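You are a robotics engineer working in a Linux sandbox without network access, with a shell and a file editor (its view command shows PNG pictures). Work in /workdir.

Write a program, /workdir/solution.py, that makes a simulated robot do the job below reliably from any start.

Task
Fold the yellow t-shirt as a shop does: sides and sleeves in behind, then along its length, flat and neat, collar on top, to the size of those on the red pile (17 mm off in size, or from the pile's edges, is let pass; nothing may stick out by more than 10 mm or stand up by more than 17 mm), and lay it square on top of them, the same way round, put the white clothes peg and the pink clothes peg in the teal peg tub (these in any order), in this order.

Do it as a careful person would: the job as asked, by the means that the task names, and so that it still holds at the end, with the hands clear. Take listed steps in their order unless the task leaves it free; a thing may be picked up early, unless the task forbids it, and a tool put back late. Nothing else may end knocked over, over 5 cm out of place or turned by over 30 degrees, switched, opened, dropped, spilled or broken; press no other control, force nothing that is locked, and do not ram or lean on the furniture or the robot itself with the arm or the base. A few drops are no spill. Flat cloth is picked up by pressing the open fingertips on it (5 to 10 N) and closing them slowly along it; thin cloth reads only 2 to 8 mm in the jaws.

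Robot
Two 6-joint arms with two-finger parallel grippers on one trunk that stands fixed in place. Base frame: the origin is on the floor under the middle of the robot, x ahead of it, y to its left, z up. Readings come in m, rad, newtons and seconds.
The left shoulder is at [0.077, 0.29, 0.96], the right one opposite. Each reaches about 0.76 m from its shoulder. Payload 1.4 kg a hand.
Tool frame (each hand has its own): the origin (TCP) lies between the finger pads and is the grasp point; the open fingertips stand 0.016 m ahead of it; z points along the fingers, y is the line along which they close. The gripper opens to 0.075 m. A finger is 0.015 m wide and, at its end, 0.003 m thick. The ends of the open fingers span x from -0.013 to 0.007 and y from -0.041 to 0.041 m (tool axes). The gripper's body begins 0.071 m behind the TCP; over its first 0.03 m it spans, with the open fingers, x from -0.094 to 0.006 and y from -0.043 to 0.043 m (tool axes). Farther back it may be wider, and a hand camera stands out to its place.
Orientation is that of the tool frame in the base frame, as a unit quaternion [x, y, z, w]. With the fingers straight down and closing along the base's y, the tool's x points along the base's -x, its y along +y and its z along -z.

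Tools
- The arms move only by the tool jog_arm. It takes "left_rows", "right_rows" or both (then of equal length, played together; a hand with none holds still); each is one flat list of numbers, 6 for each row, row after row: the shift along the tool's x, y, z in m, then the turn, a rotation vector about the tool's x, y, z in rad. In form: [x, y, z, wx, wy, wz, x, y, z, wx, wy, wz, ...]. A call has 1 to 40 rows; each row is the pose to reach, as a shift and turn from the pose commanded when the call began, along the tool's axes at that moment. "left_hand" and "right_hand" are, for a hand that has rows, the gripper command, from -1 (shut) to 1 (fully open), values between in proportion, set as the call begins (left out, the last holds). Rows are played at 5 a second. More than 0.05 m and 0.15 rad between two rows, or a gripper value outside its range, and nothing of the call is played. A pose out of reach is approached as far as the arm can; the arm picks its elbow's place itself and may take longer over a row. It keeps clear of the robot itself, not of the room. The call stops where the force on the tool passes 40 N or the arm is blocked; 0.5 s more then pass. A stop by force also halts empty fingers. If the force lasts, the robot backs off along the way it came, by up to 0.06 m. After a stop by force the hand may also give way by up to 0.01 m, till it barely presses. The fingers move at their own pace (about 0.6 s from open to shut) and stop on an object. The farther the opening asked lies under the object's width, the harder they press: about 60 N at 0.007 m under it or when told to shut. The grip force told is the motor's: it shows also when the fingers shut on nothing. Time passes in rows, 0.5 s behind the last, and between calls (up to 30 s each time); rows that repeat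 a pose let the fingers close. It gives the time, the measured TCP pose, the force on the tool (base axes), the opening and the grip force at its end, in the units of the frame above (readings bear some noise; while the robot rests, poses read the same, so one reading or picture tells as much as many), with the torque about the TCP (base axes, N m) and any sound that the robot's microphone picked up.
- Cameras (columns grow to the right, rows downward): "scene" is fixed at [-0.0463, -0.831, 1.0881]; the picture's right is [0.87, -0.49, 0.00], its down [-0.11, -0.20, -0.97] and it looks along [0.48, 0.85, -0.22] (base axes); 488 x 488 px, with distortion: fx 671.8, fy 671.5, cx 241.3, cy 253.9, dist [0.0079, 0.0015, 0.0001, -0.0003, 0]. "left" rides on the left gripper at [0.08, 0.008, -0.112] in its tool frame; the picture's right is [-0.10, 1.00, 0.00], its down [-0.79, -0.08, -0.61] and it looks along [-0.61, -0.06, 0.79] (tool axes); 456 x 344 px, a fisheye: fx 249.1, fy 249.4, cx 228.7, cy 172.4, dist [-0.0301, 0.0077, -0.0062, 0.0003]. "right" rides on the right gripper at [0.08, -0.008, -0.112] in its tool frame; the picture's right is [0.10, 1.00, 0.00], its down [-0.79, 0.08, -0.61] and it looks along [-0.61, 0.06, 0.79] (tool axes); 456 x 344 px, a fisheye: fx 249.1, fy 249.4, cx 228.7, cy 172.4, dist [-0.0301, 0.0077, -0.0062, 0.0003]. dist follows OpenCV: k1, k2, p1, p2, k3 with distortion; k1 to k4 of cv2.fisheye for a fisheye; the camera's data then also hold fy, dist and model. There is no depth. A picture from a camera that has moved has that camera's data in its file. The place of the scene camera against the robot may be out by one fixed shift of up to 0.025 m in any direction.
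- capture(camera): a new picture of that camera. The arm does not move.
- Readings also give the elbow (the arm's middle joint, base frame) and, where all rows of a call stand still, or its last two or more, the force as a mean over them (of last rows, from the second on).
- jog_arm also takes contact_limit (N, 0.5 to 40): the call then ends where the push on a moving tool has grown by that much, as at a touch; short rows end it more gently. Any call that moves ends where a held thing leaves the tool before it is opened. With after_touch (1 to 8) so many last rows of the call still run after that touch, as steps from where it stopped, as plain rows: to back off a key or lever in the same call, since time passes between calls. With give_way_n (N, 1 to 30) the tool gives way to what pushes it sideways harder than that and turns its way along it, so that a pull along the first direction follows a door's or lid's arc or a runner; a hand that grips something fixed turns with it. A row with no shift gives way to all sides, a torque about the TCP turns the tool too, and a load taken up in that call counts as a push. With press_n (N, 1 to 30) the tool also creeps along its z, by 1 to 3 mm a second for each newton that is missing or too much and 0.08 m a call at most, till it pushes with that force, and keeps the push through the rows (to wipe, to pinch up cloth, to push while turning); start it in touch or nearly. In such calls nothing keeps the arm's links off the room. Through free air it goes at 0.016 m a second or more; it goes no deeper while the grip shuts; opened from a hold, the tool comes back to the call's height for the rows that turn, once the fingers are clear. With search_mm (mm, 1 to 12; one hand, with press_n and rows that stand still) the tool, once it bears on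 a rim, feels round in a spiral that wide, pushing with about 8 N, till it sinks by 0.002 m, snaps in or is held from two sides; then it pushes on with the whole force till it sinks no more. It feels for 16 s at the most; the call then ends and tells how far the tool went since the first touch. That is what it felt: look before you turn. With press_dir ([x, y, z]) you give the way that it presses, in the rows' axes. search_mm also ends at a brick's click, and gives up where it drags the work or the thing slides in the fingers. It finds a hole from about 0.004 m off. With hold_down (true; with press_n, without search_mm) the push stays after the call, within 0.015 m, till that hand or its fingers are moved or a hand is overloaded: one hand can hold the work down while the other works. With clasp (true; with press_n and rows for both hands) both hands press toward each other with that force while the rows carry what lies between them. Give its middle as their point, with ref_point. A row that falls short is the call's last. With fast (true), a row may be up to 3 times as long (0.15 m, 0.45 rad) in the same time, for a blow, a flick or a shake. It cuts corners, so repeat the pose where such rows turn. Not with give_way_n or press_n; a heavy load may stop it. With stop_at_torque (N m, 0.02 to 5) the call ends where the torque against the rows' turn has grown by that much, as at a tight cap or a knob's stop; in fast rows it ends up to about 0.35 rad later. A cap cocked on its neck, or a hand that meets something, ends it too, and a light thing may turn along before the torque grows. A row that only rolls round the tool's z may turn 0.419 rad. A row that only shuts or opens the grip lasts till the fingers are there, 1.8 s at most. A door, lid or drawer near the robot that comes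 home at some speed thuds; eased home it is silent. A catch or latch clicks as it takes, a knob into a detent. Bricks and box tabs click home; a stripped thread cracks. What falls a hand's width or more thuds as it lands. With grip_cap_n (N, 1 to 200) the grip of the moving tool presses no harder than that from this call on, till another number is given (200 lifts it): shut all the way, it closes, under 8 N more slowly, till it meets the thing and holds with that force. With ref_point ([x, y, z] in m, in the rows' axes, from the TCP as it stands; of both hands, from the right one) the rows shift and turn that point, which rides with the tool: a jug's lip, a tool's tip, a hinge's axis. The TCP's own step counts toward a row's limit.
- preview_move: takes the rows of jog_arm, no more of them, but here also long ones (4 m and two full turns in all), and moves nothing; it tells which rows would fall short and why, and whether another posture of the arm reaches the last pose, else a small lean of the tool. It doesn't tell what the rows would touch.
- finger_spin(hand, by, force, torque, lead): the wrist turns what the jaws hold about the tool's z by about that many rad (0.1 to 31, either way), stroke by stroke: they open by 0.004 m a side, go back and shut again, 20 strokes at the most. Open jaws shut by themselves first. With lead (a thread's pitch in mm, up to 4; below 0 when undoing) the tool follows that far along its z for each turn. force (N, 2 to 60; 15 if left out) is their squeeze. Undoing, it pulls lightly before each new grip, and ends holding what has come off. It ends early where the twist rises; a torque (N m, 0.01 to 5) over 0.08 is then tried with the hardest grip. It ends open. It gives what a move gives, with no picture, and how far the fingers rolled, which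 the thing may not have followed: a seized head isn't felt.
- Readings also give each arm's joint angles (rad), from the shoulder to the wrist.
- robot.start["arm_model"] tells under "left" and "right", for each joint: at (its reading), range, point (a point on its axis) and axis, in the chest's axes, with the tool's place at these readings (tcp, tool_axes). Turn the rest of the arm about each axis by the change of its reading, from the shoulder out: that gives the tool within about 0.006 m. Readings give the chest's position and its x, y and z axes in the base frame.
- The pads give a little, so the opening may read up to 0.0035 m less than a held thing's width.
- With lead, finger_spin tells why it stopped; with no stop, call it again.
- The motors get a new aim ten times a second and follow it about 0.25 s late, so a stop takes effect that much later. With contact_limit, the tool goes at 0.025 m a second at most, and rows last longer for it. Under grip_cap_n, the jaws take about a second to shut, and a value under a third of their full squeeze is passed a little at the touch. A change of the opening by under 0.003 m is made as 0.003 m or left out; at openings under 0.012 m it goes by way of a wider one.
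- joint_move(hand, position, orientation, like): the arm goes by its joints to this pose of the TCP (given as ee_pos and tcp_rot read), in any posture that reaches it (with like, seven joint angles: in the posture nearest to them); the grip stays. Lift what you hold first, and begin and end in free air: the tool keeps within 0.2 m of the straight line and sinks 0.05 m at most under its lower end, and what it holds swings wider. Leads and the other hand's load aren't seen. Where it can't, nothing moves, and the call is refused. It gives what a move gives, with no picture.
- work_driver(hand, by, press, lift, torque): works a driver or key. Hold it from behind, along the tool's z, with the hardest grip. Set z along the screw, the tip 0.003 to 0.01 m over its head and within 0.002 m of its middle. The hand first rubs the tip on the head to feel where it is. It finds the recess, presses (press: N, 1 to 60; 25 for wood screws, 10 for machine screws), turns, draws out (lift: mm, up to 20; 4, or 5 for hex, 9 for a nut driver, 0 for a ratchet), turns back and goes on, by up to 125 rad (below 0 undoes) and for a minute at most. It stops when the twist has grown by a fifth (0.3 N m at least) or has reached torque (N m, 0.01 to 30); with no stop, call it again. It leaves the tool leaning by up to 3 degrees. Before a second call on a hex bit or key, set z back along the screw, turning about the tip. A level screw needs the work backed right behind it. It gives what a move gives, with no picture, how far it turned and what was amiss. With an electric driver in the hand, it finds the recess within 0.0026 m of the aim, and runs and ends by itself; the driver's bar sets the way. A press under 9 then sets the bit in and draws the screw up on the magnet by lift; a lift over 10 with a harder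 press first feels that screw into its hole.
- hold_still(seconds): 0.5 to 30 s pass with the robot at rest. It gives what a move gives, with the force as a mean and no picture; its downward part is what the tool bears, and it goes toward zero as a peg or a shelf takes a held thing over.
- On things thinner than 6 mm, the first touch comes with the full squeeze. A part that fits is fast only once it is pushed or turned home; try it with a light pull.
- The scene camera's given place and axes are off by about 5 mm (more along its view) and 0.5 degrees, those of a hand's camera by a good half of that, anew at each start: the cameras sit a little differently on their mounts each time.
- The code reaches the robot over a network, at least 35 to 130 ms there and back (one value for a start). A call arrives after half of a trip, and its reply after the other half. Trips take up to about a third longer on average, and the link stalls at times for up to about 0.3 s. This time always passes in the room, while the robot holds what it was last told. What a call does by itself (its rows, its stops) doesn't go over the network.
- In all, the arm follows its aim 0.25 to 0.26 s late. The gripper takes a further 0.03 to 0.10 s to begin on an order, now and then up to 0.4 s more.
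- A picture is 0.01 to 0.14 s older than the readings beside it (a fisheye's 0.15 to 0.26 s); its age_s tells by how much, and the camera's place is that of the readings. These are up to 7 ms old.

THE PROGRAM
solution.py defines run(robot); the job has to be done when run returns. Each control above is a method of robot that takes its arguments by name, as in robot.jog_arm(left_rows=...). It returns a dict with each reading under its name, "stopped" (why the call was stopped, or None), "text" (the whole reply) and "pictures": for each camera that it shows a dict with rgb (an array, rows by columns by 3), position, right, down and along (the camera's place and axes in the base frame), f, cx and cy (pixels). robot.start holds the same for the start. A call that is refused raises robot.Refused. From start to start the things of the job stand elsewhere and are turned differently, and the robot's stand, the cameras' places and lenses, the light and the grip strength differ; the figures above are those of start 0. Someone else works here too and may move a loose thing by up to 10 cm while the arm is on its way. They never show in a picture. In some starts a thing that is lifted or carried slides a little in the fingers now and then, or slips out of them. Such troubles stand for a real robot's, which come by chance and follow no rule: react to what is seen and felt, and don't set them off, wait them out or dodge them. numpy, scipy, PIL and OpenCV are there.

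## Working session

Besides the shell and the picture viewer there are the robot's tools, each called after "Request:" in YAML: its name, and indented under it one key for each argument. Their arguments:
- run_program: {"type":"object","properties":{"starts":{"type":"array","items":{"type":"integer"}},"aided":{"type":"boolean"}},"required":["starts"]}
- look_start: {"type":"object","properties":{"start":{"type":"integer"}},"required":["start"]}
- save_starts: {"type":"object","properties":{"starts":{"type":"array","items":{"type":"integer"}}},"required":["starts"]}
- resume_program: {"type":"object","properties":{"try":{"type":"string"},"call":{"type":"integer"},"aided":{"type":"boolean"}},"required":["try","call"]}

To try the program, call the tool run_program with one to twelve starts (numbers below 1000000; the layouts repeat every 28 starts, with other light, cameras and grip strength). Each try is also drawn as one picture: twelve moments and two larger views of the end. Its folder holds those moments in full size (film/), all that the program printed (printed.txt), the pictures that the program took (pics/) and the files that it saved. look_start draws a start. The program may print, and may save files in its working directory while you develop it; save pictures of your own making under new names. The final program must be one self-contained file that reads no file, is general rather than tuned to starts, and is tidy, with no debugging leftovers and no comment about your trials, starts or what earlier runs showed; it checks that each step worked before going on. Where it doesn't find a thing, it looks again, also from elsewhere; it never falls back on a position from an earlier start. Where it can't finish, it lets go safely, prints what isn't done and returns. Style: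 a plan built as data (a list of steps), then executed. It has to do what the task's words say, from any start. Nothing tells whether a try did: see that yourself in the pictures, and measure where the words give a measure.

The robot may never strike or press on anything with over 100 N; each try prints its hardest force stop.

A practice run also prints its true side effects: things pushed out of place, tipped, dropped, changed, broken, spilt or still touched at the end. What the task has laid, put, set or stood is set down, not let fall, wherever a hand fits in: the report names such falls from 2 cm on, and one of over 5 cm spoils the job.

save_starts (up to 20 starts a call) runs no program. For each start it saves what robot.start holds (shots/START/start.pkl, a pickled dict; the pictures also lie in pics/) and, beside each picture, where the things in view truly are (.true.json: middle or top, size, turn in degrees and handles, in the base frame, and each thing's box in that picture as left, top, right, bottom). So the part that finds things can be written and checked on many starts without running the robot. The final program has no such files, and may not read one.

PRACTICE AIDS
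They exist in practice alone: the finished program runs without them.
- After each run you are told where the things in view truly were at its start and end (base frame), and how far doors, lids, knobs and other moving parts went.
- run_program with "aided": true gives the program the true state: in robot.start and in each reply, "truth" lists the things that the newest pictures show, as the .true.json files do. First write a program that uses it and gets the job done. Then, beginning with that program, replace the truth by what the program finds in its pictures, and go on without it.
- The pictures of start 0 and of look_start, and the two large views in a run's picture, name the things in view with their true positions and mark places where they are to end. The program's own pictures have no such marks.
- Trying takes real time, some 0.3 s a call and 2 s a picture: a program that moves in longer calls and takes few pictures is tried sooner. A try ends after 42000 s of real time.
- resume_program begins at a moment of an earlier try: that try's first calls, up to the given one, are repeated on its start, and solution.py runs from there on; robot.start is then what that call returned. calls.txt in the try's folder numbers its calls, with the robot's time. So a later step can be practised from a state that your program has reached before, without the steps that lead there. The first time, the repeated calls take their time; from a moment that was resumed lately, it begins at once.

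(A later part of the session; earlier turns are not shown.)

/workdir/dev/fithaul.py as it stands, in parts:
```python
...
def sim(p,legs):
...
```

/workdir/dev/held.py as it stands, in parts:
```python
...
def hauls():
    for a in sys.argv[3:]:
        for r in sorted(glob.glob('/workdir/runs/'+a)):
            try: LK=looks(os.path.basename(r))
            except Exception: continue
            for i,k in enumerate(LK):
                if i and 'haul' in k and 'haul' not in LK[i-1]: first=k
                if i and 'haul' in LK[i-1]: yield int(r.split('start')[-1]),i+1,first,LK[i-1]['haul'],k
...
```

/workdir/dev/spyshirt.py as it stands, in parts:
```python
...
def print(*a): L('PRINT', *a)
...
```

```bash
cd /workdir && cat > /tmp/t.py <<'EOF'
import sys; sys.argv=['']
exec(open('/workdir/dev/fithaul.py').read().split('def res')[0])
np.set_printoptions(suppress=True,linewidth=200)
H=[h for h in pickle.load(open('/tmp/hauls.pkl','rb')) if len(h['legs'])==4]
p=np.array([.18,.18,5.5,5.5,0,-.97,-.97,0,0,0,0,0,0,0])
R=lambda t:np.array([[np.cos(t),np.sin(t)],[-np.sin(t),np.cos(t)]])
def ext(q,hand):
    far=q[np.hypot(*(q-hand).T)>.1]
    return np.array([far[:,0].max(),far[:,1].max(),-far[:,0].min(),-far[:,1].min()])*1000-[94.5,114.5,94.5,114.5]
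A=[];F=[]
for h in H:
    m=sim(p,h['legs']); end=h['legs'][-1]['places'][-1]; E=[ext((s['rim']-l['places'][-1])@R(m[3]-mk)+end,end) for l,s,mk in zip(h['legs'],h['S'],m)]
    f=np.array(h['rclf']); print(h['name'],*[(e-f).round().astype(int) for e in E[:3]],f,(end*1000).round())
    if h['name'][-3:] not in ('198','226','208'): A.append(np.array(E[:3])-f); F.append(f)
print(np.mean(A,0).round(1),np.std(A,0).round(1),np.mean(F,0).round(1),np.std(F,0).round(1),sep='\n')
EOF
python3 /tmp/t.py 2>&1 | grep -v Warn
```

```text
052_start198 [ 51 -57  -2 -23] [-76 -37  -5 -25] [ 12 -25 -15 -26] [ 3 12 26  2] [ 64. -78.]
052_start199 [  3 -30  16  14] [ -4 -11  22   4] [ 4 -2 15  2] [ 0  1 12  6] [ 82. -90.]
052_start200 [ 15 -41 -11  20] [ 19 -28 -11  13] [ 2 -4  3 -6] [-12  -4   8   7] [ 66. -87.]
052_start200 [ 10 -39  -9  12] [ 14 -30  -4   8] [  0 -10   2 -12] [-8  4  8 14] [ 56. -88.]
052_start202 [ 14 -23  28  -1] [  4 -21  23   0] [  6 -11  17 -10] [8 4 4 0] [ 71. -80.]
052_start202 [ 35 -41  13 -25] [ -1 -39  10 -15] [  2  -4   5 -15] [4 5 1 7] [ 76. -82.]
052_start203 [ 13 -24   1  -9] [ -1 -10   5 -12] [ 4 -4  4 -9] [ 4 -6  4  2] [ 77. -82.]
052_start207 [  3 -17  -8   4] [ -9 -19   2  -9] [-6 -5  5  1] [ 5 -3 17  7] [ 85. -90.]
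052_start208 [  1 -57 -30 -11] [ -8 -19 -13  -5] [ -5  -9 -14   1] [-3  7 22 -2] [ 66. -87.]
052_start210 [  3 -14 -13  -1] [-3 -4  3  0] [ 0 -1  9 14] [13 -5  7 -7] [ 80. -75.]
054_start212 [-11 -33  -7  14] [-22  -9  11  11] [-14   2   7   1] [-3 -6 18 13] [ 66. -95.]
054_start213 [ -2 -19   2 -12] [ -7  -7  10 -17] [ -2   1   4 -21] [10 -3  3 -2] [ 71. -85.]
054_start215 [ 10 -18  -4   3] [  5 -12   4  -6] [ 8  0  4 -1] [4 3 6 6] [ 75. -79.]
054_start215 [ -2 -25   5   8] [-4 -3 14 -5] [  0   6  10 -12] [ -1 -15   3  12] [ 69. -81.]
054_start216 [ -3 -17  -7  19] [-4 -5  2  3] [1 2 0 7] [ -7 -12  18   2] [ 76. -71.]
054_start217 [ -6 -40   0  -1] [-13 -15   7   1] [-7 -4 11  3] [ 7 -6 12  9] [ 76. -82.]
054_start219 [ -2 -33  14   6] [ -3 -10  16  -4] [ 7 -2  8 -5] [-8 -2 13  7] [ 75. -88.]
054_start220 [ 26 -10  16 -32] [ -5   1  18 -28] [ 14  -6   7 -20] [17  6 -5  7] [ 74. -75.]
054_start220 [ 13 -25  15 -14] [-7 -7 23 -3] [ 4 -5 10 -3] [ 8  6  1 -2] [ 81. -73.]
054_start226 [-36 -29 -46 -25] [-37  -4  -9  20] [-23  -4  -8 -11] [20 -3 21 30] [ 83. -66.]
[[  7.1 -26.3   3.1   0.4]
 [ -2.4 -13.4   9.1  -3.5]
 [  1.4  -2.8   7.2  -4.9]]
[[11.4  9.7 11.8 14.3]
 [ 9.2 10.6  9.2 10.2]
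 [ 6.2  4.2  4.3  9.3]]
[ 2.4 -1.9  7.6  5.2]
[7.8 6.  6.4 5.5]
```

```bash
cd /workdir && cat > /tmp/t.py <<'EOF'
import sys; sys.argv=['']
exec(open('/workdir/dev/fithaul.py').read().split('def res')[0])
np.set_printoptions(suppress=True,linewidth=200)
H=[h for h in pickle.load(open('/tmp/hauls.pkl','rb')) if len(h['legs'])==4]
p=np.array([.18,.18,5.5,5.5,0,-.97,-.97,0,0,0,0,0,0,0])
R=lambda t:np.array([[np.cos(t),np.sin(t)],[-np.sin(t),np.cos(t)]])
ok=np.array([h['name'][-3:] not in ('198','226','208') for h in H])
Y=[]
for h in H:
    m=h['m']=sim(p,h['legs']); end=h['legs'][-1]['places'][-1]*1000; r,c,l,f=h['rclf']; Y.append(np.r_[R(m[3]+2.3)@(np.array([r-l,c-f])/2-end),1000*(h['t']-m[3])])
Y=np.array(Y); print('box centre (along, left, turn)',Y[ok].mean(0).round(1),Y[ok].std(0).round(1),Y[~ok].round().tolist())
for hs in ((.051,.051,.051),(.03,.045,.06)):
 for area in (.01,.02,.027):
    X=[]
    for h in H:
        x=[]
        for l,s,mk,z in zip(h['legs'],h['S'],h['m'],hs):
            c=s['cam']; cells=c[:2]+(s['cells']-c[:2])*(c[2]-z)/(c[2]-.051); d=(cells-l['places'][-1])@R(mk+2.3).T; x.append(1000*d[np.argsort(-d[:,0])[:int(area/(.003*(c[2]-z)/(c[2]-.051))**2)]].mean(0))
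        X.append(x)
    X=np.array(X); print(hs,area)
    for k in range(3):
        x=X[:,k]; print('   ',x[ok].mean(0).round(1),x[ok].std(0).round(1),'corr',[round(np.corrcoef(x[ok,i],Y[ok,j])[0,1],2).item() for i,j in ((0,0),(1,1),(1,2))],'A:',(x[~ok]-x[ok].mean(0)).round().tolist())
EOF
python3 /tmp/t.py 2>&1 | grep -v Warn
```

```text
box centre (along, left, turn) [110.1   3.4   6.7] [ 7.1  6.  45.6] [[113.0, 3.0, 51.0], [120.0, -4.0, 62.0], [97.0, 1.0, -11.0]]
(0.051, 0.051, 0.051) 0.01
    [166.8  13.8] [12.8  9.1] corr [0.5, 0.41, -0.04] A: [[-40.0, 11.0], [-29.0, -3.0], [-55.0, -13.0]]
    [179.2  11.1] [11.2  7.2] corr [0.43, 0.53, -0.0] A: [[-21.0, 11.0], [-10.0, -11.0], [-23.0, -12.0]]
    [185.9   2.7] [8.1 7. ] corr [0.81, 0.57, 0.05] A: [[-17.0, -1.0], [-1.0, -10.0], [-17.0, -2.0]]
(0.051, 0.051, 0.051) 0.02
    [136.7  12.5] [12.9  7.6] corr [0.5, 0.42, 0.02] A: [[-37.0, -6.0], [-29.0, -6.0], [-42.0, -18.0]]
    [150.8   7.2] [11.5  6.1] corr [0.47, 0.49, 0.05] A: [[-25.0, 26.0], [-8.0, -7.0], [-18.0, -9.0]]
    [157.9  -0.4] [8.4 5.8] corr [0.83, 0.58, -0.01] A: [[-17.0, -3.0], [-2.0, -9.0], [-14.0, -3.0]]
(0.051, 0.051, 0.051) 0.027
    [118.5  13. ] [13.  7.] corr [0.49, 0.7, 0.4] A: [[-31.0, -20.0], [-28.0, -14.0], [-24.0, -18.0]]
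    [133.8   9.4] [11.6  6.1] corr [0.47, 0.68, 0.31] A: [[-8.0, 24.0], [-8.0, -7.0], [-16.0, -6.0]]
    [141.4   2.5] [8.5 5.6] corr [0.84, 0.71, 0.18] A: [[-17.0, -6.0], [-2.0, -6.0], [-14.0, -6.0]]
(0.03, 0.045, 0.06) 0.01
    [167.3   4.6] [12.8  7.6] corr [0.48, 0.76, 0.33] A: [[-35.0, -21.0], [-17.0, -7.0], [-31.0, -11.0]]
    [179.9   8. ] [11.1  7. ] corr [0.43, 0.61, 0.12] A: [[-16.0, 4.0], [-7.0, -8.0], [-18.0, -13.0]]
    [184.8   7.4] [9.3 7.5] corr [0.75, 0.44, -0.08] A: [[-25.0, -2.0], [-5.0, -15.0], [-23.0, -1.0]]
(0.03, 0.045, 0.06) 0.02
    [137.5   2. ] [12.9  5.8] corr [0.49, 0.8, 0.36] A: [[-30.0, -35.0], [-17.0, -9.0], [-23.0, -16.0]]
    [151.5   3.6] [11.3  5.9] corr [0.46, 0.56, 0.15] A: [[-21.0, 20.0], [-5.0, -4.0], [-13.0, -9.0]]
    [156.7   5. ] [9.6 6.2] corr [0.77, 0.43, -0.14] A: [[-24.0, -4.0], [-6.0, -13.0], [-21.0, -3.0]]
(0.03, 0.045, 0.06) 0.027
    [120.    3.2] [12.9  6.7] corr [0.48, 0.88, 0.64] A: [[-29.0, -52.0], [-21.0, -18.0], [-6.0, -17.0]]
    [134.7   5.6] [11.4  6.1] corr [0.47, 0.72, 0.41] A: [[-5.0, 18.0], [-4.0, -4.0], [-12.0, -6.0]]
    [139.7   8.4] [9.7 6.1] corr [0.78, 0.57, 0.05] A: [[-24.0, -7.0], [-6.0, -11.0], [-20.0, -7.0]]
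```

```bash
cd /workdir && cat > dev/fitfilter.py <<'EOF'
import numpy as np,pickle
from scipy.optimize import least_squares
np.set_printoptions(suppress=True,linewidth=200)
H=[h for h in pickle.load(open('/tmp/hauls.pkl','rb')) if len(h['legs'])==4]
R=lambda t:np.array([[np.cos(t),np.sin(t)],[-np.sin(t),np.cos(t)]]); W=lambda a:(a+np.pi)%(2*np.pi)-np.pi
def run(h,P,area=.027,use=(0,2)):
    l=h['legs']; t=W(l[0]['turn']); e=l[0]['entry']; off=np.zeros(2); inn=[]; see=h['name'][-3:] not in ('198','226','208')
    for k in range(4):
        Q=l[k]['places']; d=np.diff(Q,axis=0)
        for s,a,pt in zip(np.hypot(*d.T),np.arctan2(d[:,1],d[:,0]),l[k]['point'][1:]): t+=s*(np.sin(a-t-P['T'])/P['L']+(P['g2'] if k>1 else P['g'])*W(pt-e-t))
        if k in (0,2):
            x=np.zeros(2)
            if see:
                if (k,area) not in h:
                    s=h['S'][k]; c=s['cam']; f=(c[2]-(.03,0,.051)[k])/(c[2]-.051); q=c[:2]+(s['cells']-c[:2])*f-Q[-1]; h[k,area]=q[np.argsort(-q@R(t+2.3)[0])[:int(area/(.003*f)**2)]].mean(0); h['area',k]=len(q)*(.003*f)**2
                x=R(t+2.3)@h[k,area]-(P['a%d'%k],P['b%d'%k])-off
                if k in use: off=off+x*(P['ga%d'%k],P['gb%d'%k]); t+=x[1]*P['gt%d'%k]; e-=x[1]*P['gt%d'%k]*P['slip']
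            inn+=list(x)
    r,c,ll,f=h['rclf']; y=R(t+2.3)@(np.array([r-ll,c-f])/2000-Q[-1])-(P['A'],P['B'])-off
    return np.r_[inn,y,h['t']-t]*1000
prior=dict(L=(.18,.05),T=(-.95,.2),g=(5.5,3),g2=(3,3),a0=(.12,.1),b0=(0,.1),a2=(.14,.1),b2=(0,.1),A=(.11,.1),B=(0,.1),ga0=(.25,.2),gb0=(.3,.2),gt0=(5,2),ga2=(.6,.2),gb2=(.3,.2),gt2=(2,2),slip=(.5,.4))
def fit(fix={},**kw):
    K=[k for k in prior if k not in fix]; x0,s=np.array([prior[k] for k in K]).T; E=lambda x:np.array([run(h,dict(zip(K,x),**fix),**kw) for h in H])
    f=least_squares(lambda x:np.r_[(E(x)/[12,7,7,5,4,4,35]).ravel(),(x-x0)/s],x0,x_scale=s,loss='soft_l1',f_scale=2); e=E(f.x); ok=e[:,0]!=0
    print(fix,kw,round(f.cost,1),{k:round(v,3).item() for k,v in zip(K,f.x)},'\n   ',e[ok].std(0).round(1),e[~ok,4:].round().tolist())
fit(); fit(dict(g2=5,g=5,slip=1)); fit(dict(g2=5,g=5,slip=0)); fit(dict(g2=0,slip=1)); fit(dict(g2=0,slip=1),area=.023); fit(dict(g2=0,slip=1),area=.031);fit(dict(g2=0,slip=1),use=())
print([(round(h['area',0],3).item(),round(h['area',2],3).item()) for h in H if ('area',0) in h])
EOF
python3 dev/fitfilter.py
```

```text
{} {} 59.7 {'L': 0.184, 'T': -0.988, 'g': 5.566, 'g2': 0.289, 'a0': 0.12, 'b0': 0.001, 'a2': 0.142, 'b2': -0.0, 'A': 0.111, 'B': 0.002, 'ga0': 0.27, 'gb0': 0.342, 'gt0': 5.996, 'ga2': 0.624, 'gb2': 0.296, 'gt2': -1.172, 'slip': 0.626} 
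    [12.9  6.7  7.5  4.4  3.8  2.8 35.1] [[2.0, -0.0, 38.0], [10.0, -7.0, 48.0], [-13.0, 0.0, -7.0]]
{'g2': 5, 'g': 5, 'slip': 1} {} 77.6 {'L': 0.172, 'T': -1.059, 'a0': 0.12, 'b0': -0.005, 'a2': 0.142, 'b2': -0.0, 'A': 0.11, 'B': 0.002, 'ga0': 0.275, 'gb0': 0.338, 'gt0': 6.279, 'ga2': 0.61, 'gb2': 0.249, 'gt2': 0.653} 
    [12.8  7.1  7.5  5.1  3.9  3.5 59.9] [[2.0, -4.0, 16.0], [9.0, -10.0, 24.0], [-14.0, 8.0, 88.0]]
{'g2': 5, 'g': 5, 'slip': 0} {} 81.3 {'L': 0.166, 'T': -1.072, 'a0': 0.12, 'b0': -0.006, 'a2': 0.142, 'b2': -0.001, 'A': 0.11, 'B': 0.002, 'ga0': 0.277, 'gb0': 0.48, 'gt0': 6.208, 'ga2': 0.61, 'gb2': 0.274, 'gt2': 0.834} 
    [12.8  7.2  7.5  5.   3.9  3.9 66.6] [[2.0, -3.0, 17.0], [10.0, -10.0, 24.0], [-14.0, 8.0, 77.0]]
{'g2': 0, 'slip': 1} {} 59.1 {'L': 0.186, 'T': -0.98, 'g': 5.585, 'a0': 0.12, 'b0': 0.002, 'a2': 0.142, 'b2': -0.0, 'A': 0.111, 'B': 0.002, 'ga0': 0.269, 'gb0': 0.309, 'gt0': 5.539, 'ga2': 0.624, 'gb2': 0.303, 'gt2': -1.041} 
    [12.9  6.7  7.5  4.4  3.8  3.  33.7] [[2.0, -0.0, 39.0], [10.0, -7.0, 50.0], [-13.0, -0.0, -11.0]]
{'g2': 0, 'slip': 1} {'area': 0.023} 61.1 {'L': 0.181, 'T': -0.975, 'g': 5.196, 'a0': 0.13, 'b0': 0.0, 'a2': 0.151, 'b2': -0.002, 'A': 0.111, 'B': 0.001, 'ga0': 0.27, 'gb0': 0.375, 'gt0': 5.273, 'ga2': 0.624, 'gb2': 0.284, 'gt2': -1.065} 
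    [12.9  6.1  7.5  4.6  3.8  3.2 38.5] [[2.0, -0.0, 36.0], [10.0, -6.0, 53.0], [-13.0, -1.0, -15.0]]
{'g2': 0, 'slip': 1} {'area': 0.031} 60.1 {'L': 0.191, 'T': -0.982, 'g': 5.856, 'a0': 0.111, 'b0': 0.003, 'a2': 0.132, 'b2': 0.003, 'A': 0.111, 'B': 0.002, 'ga0': 0.269, 'gb0': 0.243, 'gt0': 5.704, 'ga2': 0.615, 'gb2': 0.296, 'gt2': -0.864} 
    [12.9  7.9  7.7  4.2  3.8  3.  30.1] [[2.0, -0.0, 40.0], [10.0, -7.0, 47.0], [-13.0, 0.0, -4.0]]
{'g2': 0, 'slip': 1} {'use': ()} 90.1 {'L': 0.179, 'T': -1.027, 'g': 6.455, 'a0': 0.12, 'b0': 0.003, 'a2': 0.141, 'b2': 0.001, 'A': 0.11, 'B': 0.001, 'ga0': 0.25, 'gb0': 0.3, 'gt0': 5.0, 'ga2': 0.6, 'gb2': 0.3, 'gt2': 2.0} 
    [12.9  6.5  8.5  5.8  7.1  5.6 44.9] [[3.0, 1.0, 49.0], [10.0, -7.0, 43.0], [-13.0, -3.0, -37.0]]
[(0.049, 0.044), (0.039, 0.039), (0.037, 0.039), (0.045, 0.037), (0.036, 0.036), (0.037, 0.039), (0.034, 0.044), (0.042, 0.044), (0.043, 0.041), (0.041, 0.037), (0.038, 0.048), (0.045, 0.042), (0.045, 0.042), (0.042, 0.03), (0.04, 0.043), (0.039, 0.04), (0.039, 0.041)]
```

```bash
cd /workdir && ls src old | head -50 && wc -l src/*.py && cat src/l_stack.py
```

```text
old:
src045
src046
src047
src048
src049
src050
src051
src052
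src053
src054

src:
a_geometry.py
b_camera.py
c_motion.py
d_survey.py
e_planner.py
f_shapes.py
g_scene.py
h_hands.py
i_sight.py
j_spread.py
k_fold.py
l_stack.py
m_pegs.py
y_plan.py
   228 src/a_geometry.py
   141 src/b_camera.py
   195 src/c_motion.py
   186 src/d_survey.py
   204 src/e_planner.py
   133 src/f_shapes.py
   123 src/g_scene.py
   128 src/h_hands.py
   127 src/i_sight.py
   217 src/j_spread.py
   143 src/k_fold.py
   193 src/l_stack.py
   117 src/m_pegs.py
    57 src/y_plan.py
  2192 total
# ---------------------------------------------------------------- onto the pile

WEDGE = Grasp(0.072, 1.5, 0.004, 0.05, slide=0.078)
WEDGE_HEIGHT, WEDGE_LEAN, WEDGE_INSET, HAULED_INSET = 0.036, 1.35, (-0.028, 0.052), (-0.02, 0.04)
TRAIL, TRAIL_LENGTH, TWIST_GAIN, RELEASE_DRAG = -0.8, 0.2, 6.0, (0.004, 0.0)
BOARDING, BOARDING_LENGTH, BOARDING_LIFT = np.array([-0.093, 0.1, 0.5]), 0.24, ((0.05, 0.1), (0.0, 0.04))
LEGS, HAUL_STEP = (0.085, 0.04, 0.015, 0.0), 0.015
SQUARE = np.array([(-0.5, -0.5), (0.5, -0.5), (0.5, 0.5), (-0.5, 0.5)])
FREE_CORNER = Line([(-0.094, 0.04), (-0.094, -0.113), (0.0, -0.113)])
FREE_RIM = FREE_CORNER + Line([(0.094, 0.04), (0.094, 0.089), *np.subtract(HALF_COLLAR + mirrored(HALF_COLLAR), (0.0, 0.324)),
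                               (-0.094, 0.089), (-0.094, 0.04)])


def held_at(place, hold, turn):
    """The frame with this turn whose point `hold` lies at this place."""
    return Frame(Frame(place, turn)(-hold), turn)


class Haul:
    """The way on which the packet, held at `hold` and trailing behind it like a cart, comes to lie square on the pile.

    It boards the pile corner over corner, for an edge that met the pile broadside would push it. The fingers point
    `entry` to the left of the packet's width, and at first by `twist` more.
    """

    def __init__(self, scene, arm, frame, hold, entry, twist=0.0):
        self.scene, self.arm, self.hold, self.entry, self.twist = scene, arm, hold, entry, twist
        self.start = Frame(frame(hold), frame.turn)
        self.distance = norm(scene.pile(hold) - frame(hold)) + 0.001
        limits = np.array([1.5, 0.6, 0.6] + [1.35] * 5)
        tries = [least_squares(self.faults, [self.distance * (1 + swerve / 2), 0, 0, swerve, 0, 0, 0, 0], x_scale=[0.1, 0.3, 0.3] + [1] * 5,
                               bounds=(np.r_[0, -limits[1:]], limits), max_nfev=40) for swerve in (0.0, 1.0)]
        best = min(tries, key=lambda result: result.cost)
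        self.cost, self.length, (self.places, self.turns, self.pointings) = best.cost, best.x[0], self.trace(best.x)

    def trace(self, controls):
        """From its length, the hand's twists and the steering: the hold's places, the packet's turns, the hand's turns."""
        shares = np.linspace(0, 1, 25)
        steps = controls[0] * np.diff(shares, prepend=0)
        twists = np.interp(shares, (0, 0.2, 0.5, 0.75, 1), (self.twist, *controls[[1, 1, 2]], controls[2] / 3))
        twists = self.twist + (twists - self.twist) * min(self.distance / 0.04, 1)
        steering = np.interp(shares, np.linspace(0, 1, 5), controls[3:])
        turns = self.start.turn + np.cumsum(steps * (np.sin(steering) / TRAIL_LENGTH + TWIST_GAIN * twists))
        places = self.start.origin + np.cumsum((steps * heading(turns + TRAIL + steering)).T, 0)
        return places, turns, turns + self.entry + twists

    def faults(self, controls):
        pile, block = self.scene.pile, self.scene.things["pile"]
        places, turns, pointings = self.trace(controls)
        corners = np.array([Frame(places, turns)(corner - self.hold) for corner in SQUARE * FOLDED])
        room = self.scene.room(corners.reshape(-1, 2), "pile").reshape(4, -1)
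        early = np.minimum(block.gap(corners) - 0.01, 0).min(0) * np.clip(block.gap(places) / 0.03, 0, 1)
        poses = np.c_[pile.local(places), wrap(turns - pile.turn)]
        boarding = [np.interp(controls[0] - BOARDING_LENGTH, np.linspace(0, controls[0], len(poses)), v) for v in poses.T]
        return np.r_[(corners[:, -1] - pile(SQUARE * FOLDED - RELEASE_DRAG)).ravel() / 0.006,
                     (boarding - BOARDING) / [0.025, 0.025, 0.08] * (self.distance > 0.2), early / 0.02,
                     controls / [0.3, 0.25, 0.2, 1.3, 1.2, 1.1, 1.0, 0.9], np.diff(controls[3:]) / 1.5,
                     np.maximum(self.arm.distance(places - 0.18 * heading(pointings).T) - 0.56, 0) / 0.015,
                     np.minimum(room - np.minimum(room[:, :1], 0.01), 0).min(0) / 0.03]

    def ways(self, short=0.0, lift=0.0):
        """The way of the hand, now up by `lift`, till `short` before its end. Held high, the packet drags less on the pile."""
        along = np.r_[0, np.cumsum(norm(np.diff(self.places, axis=0)))]
        gaps = np.minimum.accumulate(self.scene.things["pile"].gap(self.places))
        heights = np.interp(gaps, (0.05, 0.11), (1, 0)) * (PILE_HEIGHT + np.interp(along[-1] - along, *BOARDING_LIFT))
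        heights = np.r_[lift, np.minimum(heights, lift + along)[1:]]
        count = max((along <= along[-1] - short + 1e-6).sum(), 2)
        self.expected = held_at(self.places[count - 1], self.hold, self.turns[count - 1])
        return ways_through({self.arm: [station(place, WEDGE_HEIGHT + height, pointing, 0.1, WEDGE_LEAN, 0.1) for
                                        place, height, pointing in zip(self.places[:count], heights, self.pointings)]}, HAUL_STEP)


class Stacker:
    """Takes the right corner of the fold between level fingers and draws the packet over the table and onto the pile."""

    def __init__(self, rig, scene, hands, eyes, folder):
        self.rig, self.scene, self.hands, self.eyes, self.folder = rig, scene, hands, eyes, folder

    def watch(self, arm, hold, expected, lifted):
        """Where the held packet lies. While it is `lifted`, the free corner of its fold tells no more than its turn."""
        place = expected(hold)
        views = self.rig.look_at(arm.partner, expected(FREE_RIM.widened(0.02)[::5]), 1)
        sight = self.eyes.sight(views, expected.origin, PILE_HEIGHT + 0.009)
        if sight is None:
            return expected
        fits = [sight.outline.refine(FREE_CORNER, held_at(place, hold, expected.turn + by), 0.04, 0.008) for by in (0, -0.25, 0.25)]
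        frame = max(fits, key=lambda fit: sight.shows(FREE_CORNER, fit) - 5 * norm(fit(hold) - place))
        hold = (self.folder.packet.size + FOLDED) / 2 * SQUARE[1] + HAULED_INSET
        if sight.shows(FREE_CORNER, frame) < 0.3 or norm(frame(hold) - place) > 0.07:
            return held_at(place, hold, expected.turn)
        if lifted:
            return held_at(place, hold, expected.turn + 0.6 * np.clip(frame.turn - 0.05 - expected.turn, -0.35, 0.35))
        frame = sight.outline.refine(FREE_RIM, frame, 0.02, 0.018)
        return held_at(place, hold + np.clip(frame.local(place) - hold, -0.012, 0.012), frame.turn - 0.04)

    def draw(self, arm, frame):
        """Goes in ever shorter legs, each planned anew from where the packet is seen to be."""
        entry = wrap(angle_of(arm.aimed_pose()[1][:, 2]) - frame.turn)
        for short in LEGS:
            place, tool = arm.aimed_pose()
            hold = frame.local(place[:2])
            haul = Haul(self.scene, arm, frame, hold, entry, wrap(angle_of(tool[:, 2]) - entry - frame.turn))
            if short and haul.length < short + 0.004:
                continue
            course = Course(haul.ways(short, place[2] - TABLE - WEDGE_HEIGHT), self.scene.blocks())
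            if course.fault > 12 or not self.hands.follow(course):
                raise Trouble("the folded shirt could not be drawn onto the pile")
            if short:
                frame = self.watch(arm, hold, haul.expected, short > 0.03)
                entry -= np.clip(frame.turn - haul.expected.turn, -0.2, 0.2) * (short > 0.03)

    def stack(self):
        self.scene.find_pile()
        packet = self.folder.measure(self.folder.packet.frame, 0.0)
        rim = packet.frame.local(packet.outline.points)
        hold = np.minimum(packet.size * SQUARE[1], rim[(rim @ SQUARE[1]).argmax()] + 0.004) + WEDGE_INSET
        hauls = [Haul(self.scene, arm, packet.frame, hold, ALONG + askew)
                 for askew in (0.15, -0.1, -0.35) for arm in self.rig.arms]
        hauls.sort(key=lambda haul: haul.cost - 4 * haul.entry + 3 * haul.arm.sign)
        course = self.folder.take((haul.ways() for haul in hauls), WEDGE)
        arm = course.arms[0]
        try:
            self.draw(arm, packet.frame)
        finally:
            self.hands.let_go([arm], WEDGE.release, WEDGE.slide)


class Inspector:
    """Measures the folded shirt on the pile."""

    def __init__(self, rig, scene, folder):
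        self.rig, self.scene, self.folder = rig, scene, folder

    def stoops(self):
        """Tracks that bring a hand's camera down to look level over the pile, each with its arm and its ease."""
        for arm, facing, side in itertools.product(self.rig.arms, np.arange(-2.4, 2.4, 0.1), (-1, 1)):
            tool = tool_frame(facing, 1.1, side * ALONG)
            place = self.scene.pile.origin - 0.31 * heading(facing - 0.44 * side) - (tool @ arm.mount[0])[:2]
            track = np.array([arm.joints_for(above(place, height), tool) for height in (0.16, 0.12, 0.08, 0.045, 0.027)])
            balls = bodies(arm.base, track + arm.error[:6])[3]
            gap = min((block.gap(balls) - BALLS)[:, :10].min() for block in self.scene.blocks() + TRUNK)
            ease = min(gap / 0.03, (track - JOINT_LOW).min() / 0.1, (JOINT_HIGH - track).min() / 0.1)
            if ease > 1 and self.scene.on_table(place):
                yield arm, track, min(ease, 2) - abs(track[-1, 4])

    def thickness(self):
        """How high the packet stands above the pile; 0 where no camera can get down beside it."""
        if not (stoops := list(self.stoops())):
            return 0.0
        arm, track, _ = max(stoops, key=lambda stoop: stoop[2])
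        self.rig.rest(*self.rig.arms)
        self.rig.swing({arm: track[0]}, {arm: 0.0}, floor=0.16)
        self.rig.play({arm: track}, settle=2)
        view, centre = self.rig.snap(arm), self.scene.pile.origin
        if not self.rig.play({arm: track[::-1]}):
            self.rig.recover(arm)
        heights = np.arange(0, 0.08, 0.0005)
        places = centre + np.outer(np.arange(-0.15, 0.15, 0.001), left_of(unit(centre - view.position[:2])))
        at = view.pixels(np.array([on_plane(places, PILE_HEIGHT + height) for height in heights])).astype(np.float32)
        colours = Colours(cv2.remap(view.image() * view.clear()[..., None], at, None, cv2.INTER_CUBIC).clip(0))
        patches = ndimage.label(ndimage.binary_opening(colours.shirt | colours.print, iterations=3))[0]
        return heights[(patches == 1 + np.bincount(patches.ravel())[1:].argmax()).any(1)].max() + 0.0025

    def pile_shift(self):
        """How far red cloth shows outside the box that the pile filled before the packet came."""
        shift = 0.0
        for view in self.scene.shirt_views:
            things = Colours(view.image()).things
            red = np.argwhere(ndimage.binary_opening(things["pile"] & ~things["pink peg"] & view.clear(), iterations=2))
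            if len(red):
                gaps = np.min([self.scene.things["pile"].gap(view.ground(red[:, ::-1], height))
                               for height in np.linspace(0, PILE_HEIGHT, 5)], 0)
                shift = max(shift, np.percentile(np.r_[0, gaps[gaps < 0.05]], 99))
        return shift

    def flaws(self, packet):
        """What may be amiss, each with the share that it takes of what is let pass."""
        pile = self.scene.pile
        rim = pile.local(packet.outline.points)
        yield "is not of the pile's size", abs([packet.size, packet.bounds] - FOLDED).max() / OFF_SIZE
        yield "lies off the pile's edges", abs([rim.max(0), -rim.min(0)] - FOLDED / 2).max() / OFF_SIZE
        yield "lies askew", abs(wrap(packet.frame.turn - pile.turn)) * norm(FOLDED / 2) / OFF_SIZE
        yield "has pushed the pile askew", self.pile_shift() / OFF_SIZE
        yield "has a part that sticks out", (packet.bulge - 0.0015) / STICKING_OUT
        yield "has a part that stands up", (self.thickness() - FLAT_PACKET) / STANDING_UP

    def inspect(self):
        for flaw, share in self.flaws(self.folder.measure(self.scene.pile, PILE_HEIGHT)):
            if share > self.folder.leeway():
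                raise Trouble(f"the folded shirt {flaw}")
        self.scene.things["pile"].top += FLAT_PACKET + STANDING_UP
```

```bash
cd /workdir && cat dev/spyshirt.py | head -200; cat dev/long.py; cat dev/build.sh; cat dev/ed.py
```

```text
STORE = []; WALL = 2000; LAST = [None]
def keys(sc):
    T = SPY.truth
    if 'yellow t-shirt' not in T: return None
    if 'folded red t-shirt' not in T: return None
    if 'shift' not in vars(SPY):
        SPY.turn = np.mean([a.error[0] for a in sc.rig.arms]); SPY.shift = sc.pile.origin - rot_z(SPY.turn)[:2, :2] @ np.array(T['folded red t-shirt']['centre'][:2])
    t = T['yellow t-shirt']; return np.array(t['own_corners'] + [t['neck'], t['centre']]) @ rot_z(SPY.turn).T + np.r_[SPY.shift, -TABLE]
_tv = top_view
def top_view(views, grid, height):
    r = _tv(views, grid, height); top_view.last = (views, grid, height, r[0]); return r
NOTE = ['']
def _look(eyes, sight, *a):
    if LAST[0] is top_view.last[0][0].rgb: return
    LAST[0] = top_view.last[0][0].rgb
    if time.time() - SPY.t0 > WALL and NOTE[0] in ('end', 'ends', 'middle', 'side', 'hem'): raise KeyboardInterrupt
    views, g, h, img = top_view.last; K = keys(eyes.scene); img = img.copy(); o = sight.outline
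    STORE.append(dict(views=pack(views), K=K, c=o.centre, h=h, note=NOTE[0], truth=dict(SPY.truth))); pickle.dump(STORE, open('looks.pkl', 'wb')); n = len(STORE)
    text = '%d/%d %s' % (START, n, NOTE[0])
    if K is not None:
        for i, k in enumerate(K[:5]):
            u = tuple(g.pixels(k).astype(int)); cv2.circle(img, u, 2, (255, 0, 0), -1); cv2.putText(img, 'hHsSn'[i], u, 0, .6, (255, 0, 0), 1)
        text += ' h%.0f' % (1000 * (SPY.truth['yellow t-shirt']['top_z'] - TABLE))
    mid = g.pixels((o.points.min(0) + o.points.max(0)) / 2); half = 190 if np.ptp(o.points, axis=0).max() > .33 else 120
    img = cv2.resize(cv2.getRectSubPix(img.clip(0, 255).astype(np.uint8), (2 * half, 2 * half), tuple(mid.tolist())), (380, 380), interpolation=cv2.INTER_CUBIC)
    cv2.putText(img, text, (5, 20), 0, .7, (255, 255, 255), 2); save('look%02d' % n, img); L('look', n, NOTE[0], round(o.area, 3), o.centre, text.split()[-1])
    if NOTE[0] in ('its_length', 'the_pile'):
        for cam in ('scene',) * (round(h, 3) in (.015, .057)): save('side%02d' % n, np.array(SPY.capture(camera=cam)['pictures'][cam]['rgb']))
        y, r = (SPY.truth.get(t) for t in ('yellow t-shirt', 'folded red t-shirt'))
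        if y and r:
            f = Frame(r['centre'][:2], np.radians(r['yaw'])); f = Frame(f.origin, eyes.scene.pile.turn + wrap(f.turn - eyes.scene.pile.turn, np.pi))
            L('  truth', (f.local(np.array(y['corners'] + [y['neck'], y['centre']])[:, :2]) * 1000).round().astype(int).tolist())
watch(Eyes, 'look', _look)
watch(Sight, 'pose', lambda s, f: L('  pose', f.origin, round(f.turn % 6.283, 2), 'up' * bool(s.face_up(f)), [round(s.shows(p, f), 2).item() for p in (COLLAR, FLANKS[1], FLANKS[-1], BODY)]))
_moves = Spreader.moves
def _m(s, *a):
    for m in _moves(s, *a): NOTE[0] = m[0]; L(' try', m[0], *[g.place for g in m[1].values()]); yield m
Spreader.moves = _m
watch(Lay, 'ways', lambda s, r, g, f, *a: L('  lay', f.origin, round(float(f.turn), 2)))
watch(Strip, '__init__', lambda s, r, *a: L('  strip', (s.sides.T * 1000).round().astype(int).tolist(), s.length, 'collar', s.collar, 'hem', s.farthest(-1, -1), 'tip', s.farthest(-1, .1), s.frame.origin, s.frame.turn))
watch(Packet, '__init__', lambda s, r, *a: L('  packet', s.size, s.frame.origin, s.frame.turn))
def MM(v): return (np.array(v) * 1000).round().astype(int).tolist()
watch(Packet, "__init__", lambda s, r, *a: L("  bulge", MM(s.bulge)))
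_flaws = Inspector.flaws; NEVER = False
def flaws(s, p):
    P = s.scene.pile; rim = P.local(p.outline.points); F = list(_flaws(s, p)); y = SPY.truth.get('yellow t-shirt')
    L('  RESULT', MM(p.size), MM(p.bounds), MM(P.local(p.frame.origin)), round(wrap(p.frame.turn - P.turn), 3), 'rclf', MM(np.r_[rim.max(0), -rim.min(0)] - np.tile(FOLDED / 2, 2)), 'b', MM(p.bulge), 'h', MM(F[-1][1] * STANDING_UP + FLAT_PACKET), y and MM(y['top_z'] - TABLE - .042), 'share %.2f' % max(f[1] for f in F))
    return F + [('DEV', 9)] * (NEVER and time.time() - SPY.t0 < WALL - 1200)
Inspector.flaws = flaws
watch(Eyes, 'sight', lambda s, r, *a: setattr(Eyes, 'last', r))
watch(Stacker, 'watch', lambda s, f, a, *o: (Eyes.last and _look(s.eyes, Eyes.last)) or L(f is not o[-1],'  seen', MM(s.scene.pile.local(f.origin)), round(wrap(f.turn - s.scene.pile.turn), 3), 'hold', MM(f.local(a.aimed_pose()[0][:2])), 'hand', MM(s.scene.pile.local(a.aimed_pose()[0][:2])), round(wrap(angle_of(a.pose()[1][:, 2]) - s.scene.pile.turn - ALONG), 3)))
def _haul(h, r, *a):
    P = h.scene.pile; L('  haul', h.arm.side[0], round(h.entry - ALONG, 2), 'cost %.1f' % h.cost, 'from', MM(P.local(h.places[0])), round(wrap(h.turns[0] - P.turn), 2), 'tw', (h.pointings - h.turns - h.entry)[[0, 12]].round(2), 'expect', MM(P.local(h.expected.origin)), round(wrap(h.expected.turn - P.turn), 3), 'end', MM(P.local(h.places[-1])), round(wrap(h.turns[-1] - P.turn), 3))
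    w = r[h.arm]; STORE[-1]['haul'] = dict(places=P.local(w.places[:, :2]), point=w.closing - P.turn, turn=h.turns[0] - P.turn, entry=h.entry, pile=(P.origin, P.turn))
watch(Haul, 'ways', _haul)
_so = Hands.shake_off
def shake_off(s, a): L('  !! CLING', mm([a])); _so(s, a); L('  free')
Hands.shake_off = shake_off
_run, _plan = run, make_plan
def print(*a): L('PRINT', *a)
def make_plan(rig):
    plan = _plan(rig)
    for st in plan:
        def act(*a, st=st, f=st.action):
            L('STEP', st.name); NOTE[0] = '_'.join(st.name.split()[-2:]); f(*a)
            if f.__name__ in ('explore', 'clear_away'): keep_scene(getattr(f.__self__, 'scene', f.__self__))
        st.action = act
    return plan
def run(robot):
    global SPY
    SPY = Spy(robot)
    try: _run(SPY)
    except KeyboardInterrupt: L('PRINT wall')
    except Exception: L('CRASH', traceback.format_exc()[-900:]); builtins.print('CRASH')
WALL = 3600; NEVER = True
#!/bin/bash
# usage: build.sh extra files ; smoke-tests up to the first robot call
cd /workdir; cat src/[a-y]_*.py dev/hooks.py "$@" > solution.py; mkdir -p /tmp/sm_start0; cd /tmp/sm_start0
python3 - <<'P'
import runpy,pickle
class R:
    start=pickle.load(open('/workdir/shots/0/start.pkl','rb')); Refused=KeyError
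    def __getattr__(s,n): print('smoke ok',n); raise SystemExit
runpy.run_path('/workdir/solution.py')['run'](R())
print(open('log.txt').read()[-900:])
P
def sub(p,*pairs):
    import glob
    p=glob.glob('/workdir/'+p+'*')[0]; s=open(p).read()
    for a,b in zip(pairs[::2],pairs[1::2]):
        if isinstance(a,tuple): i=s.index(a[0]); j=s.index(a[1],i) if a[1] else len(s); s=s[:i]+b+s[j:]
        else:
            assert a in s,(p,a); s=s.replace(a,b)
    open(p,'w').write(s)
```

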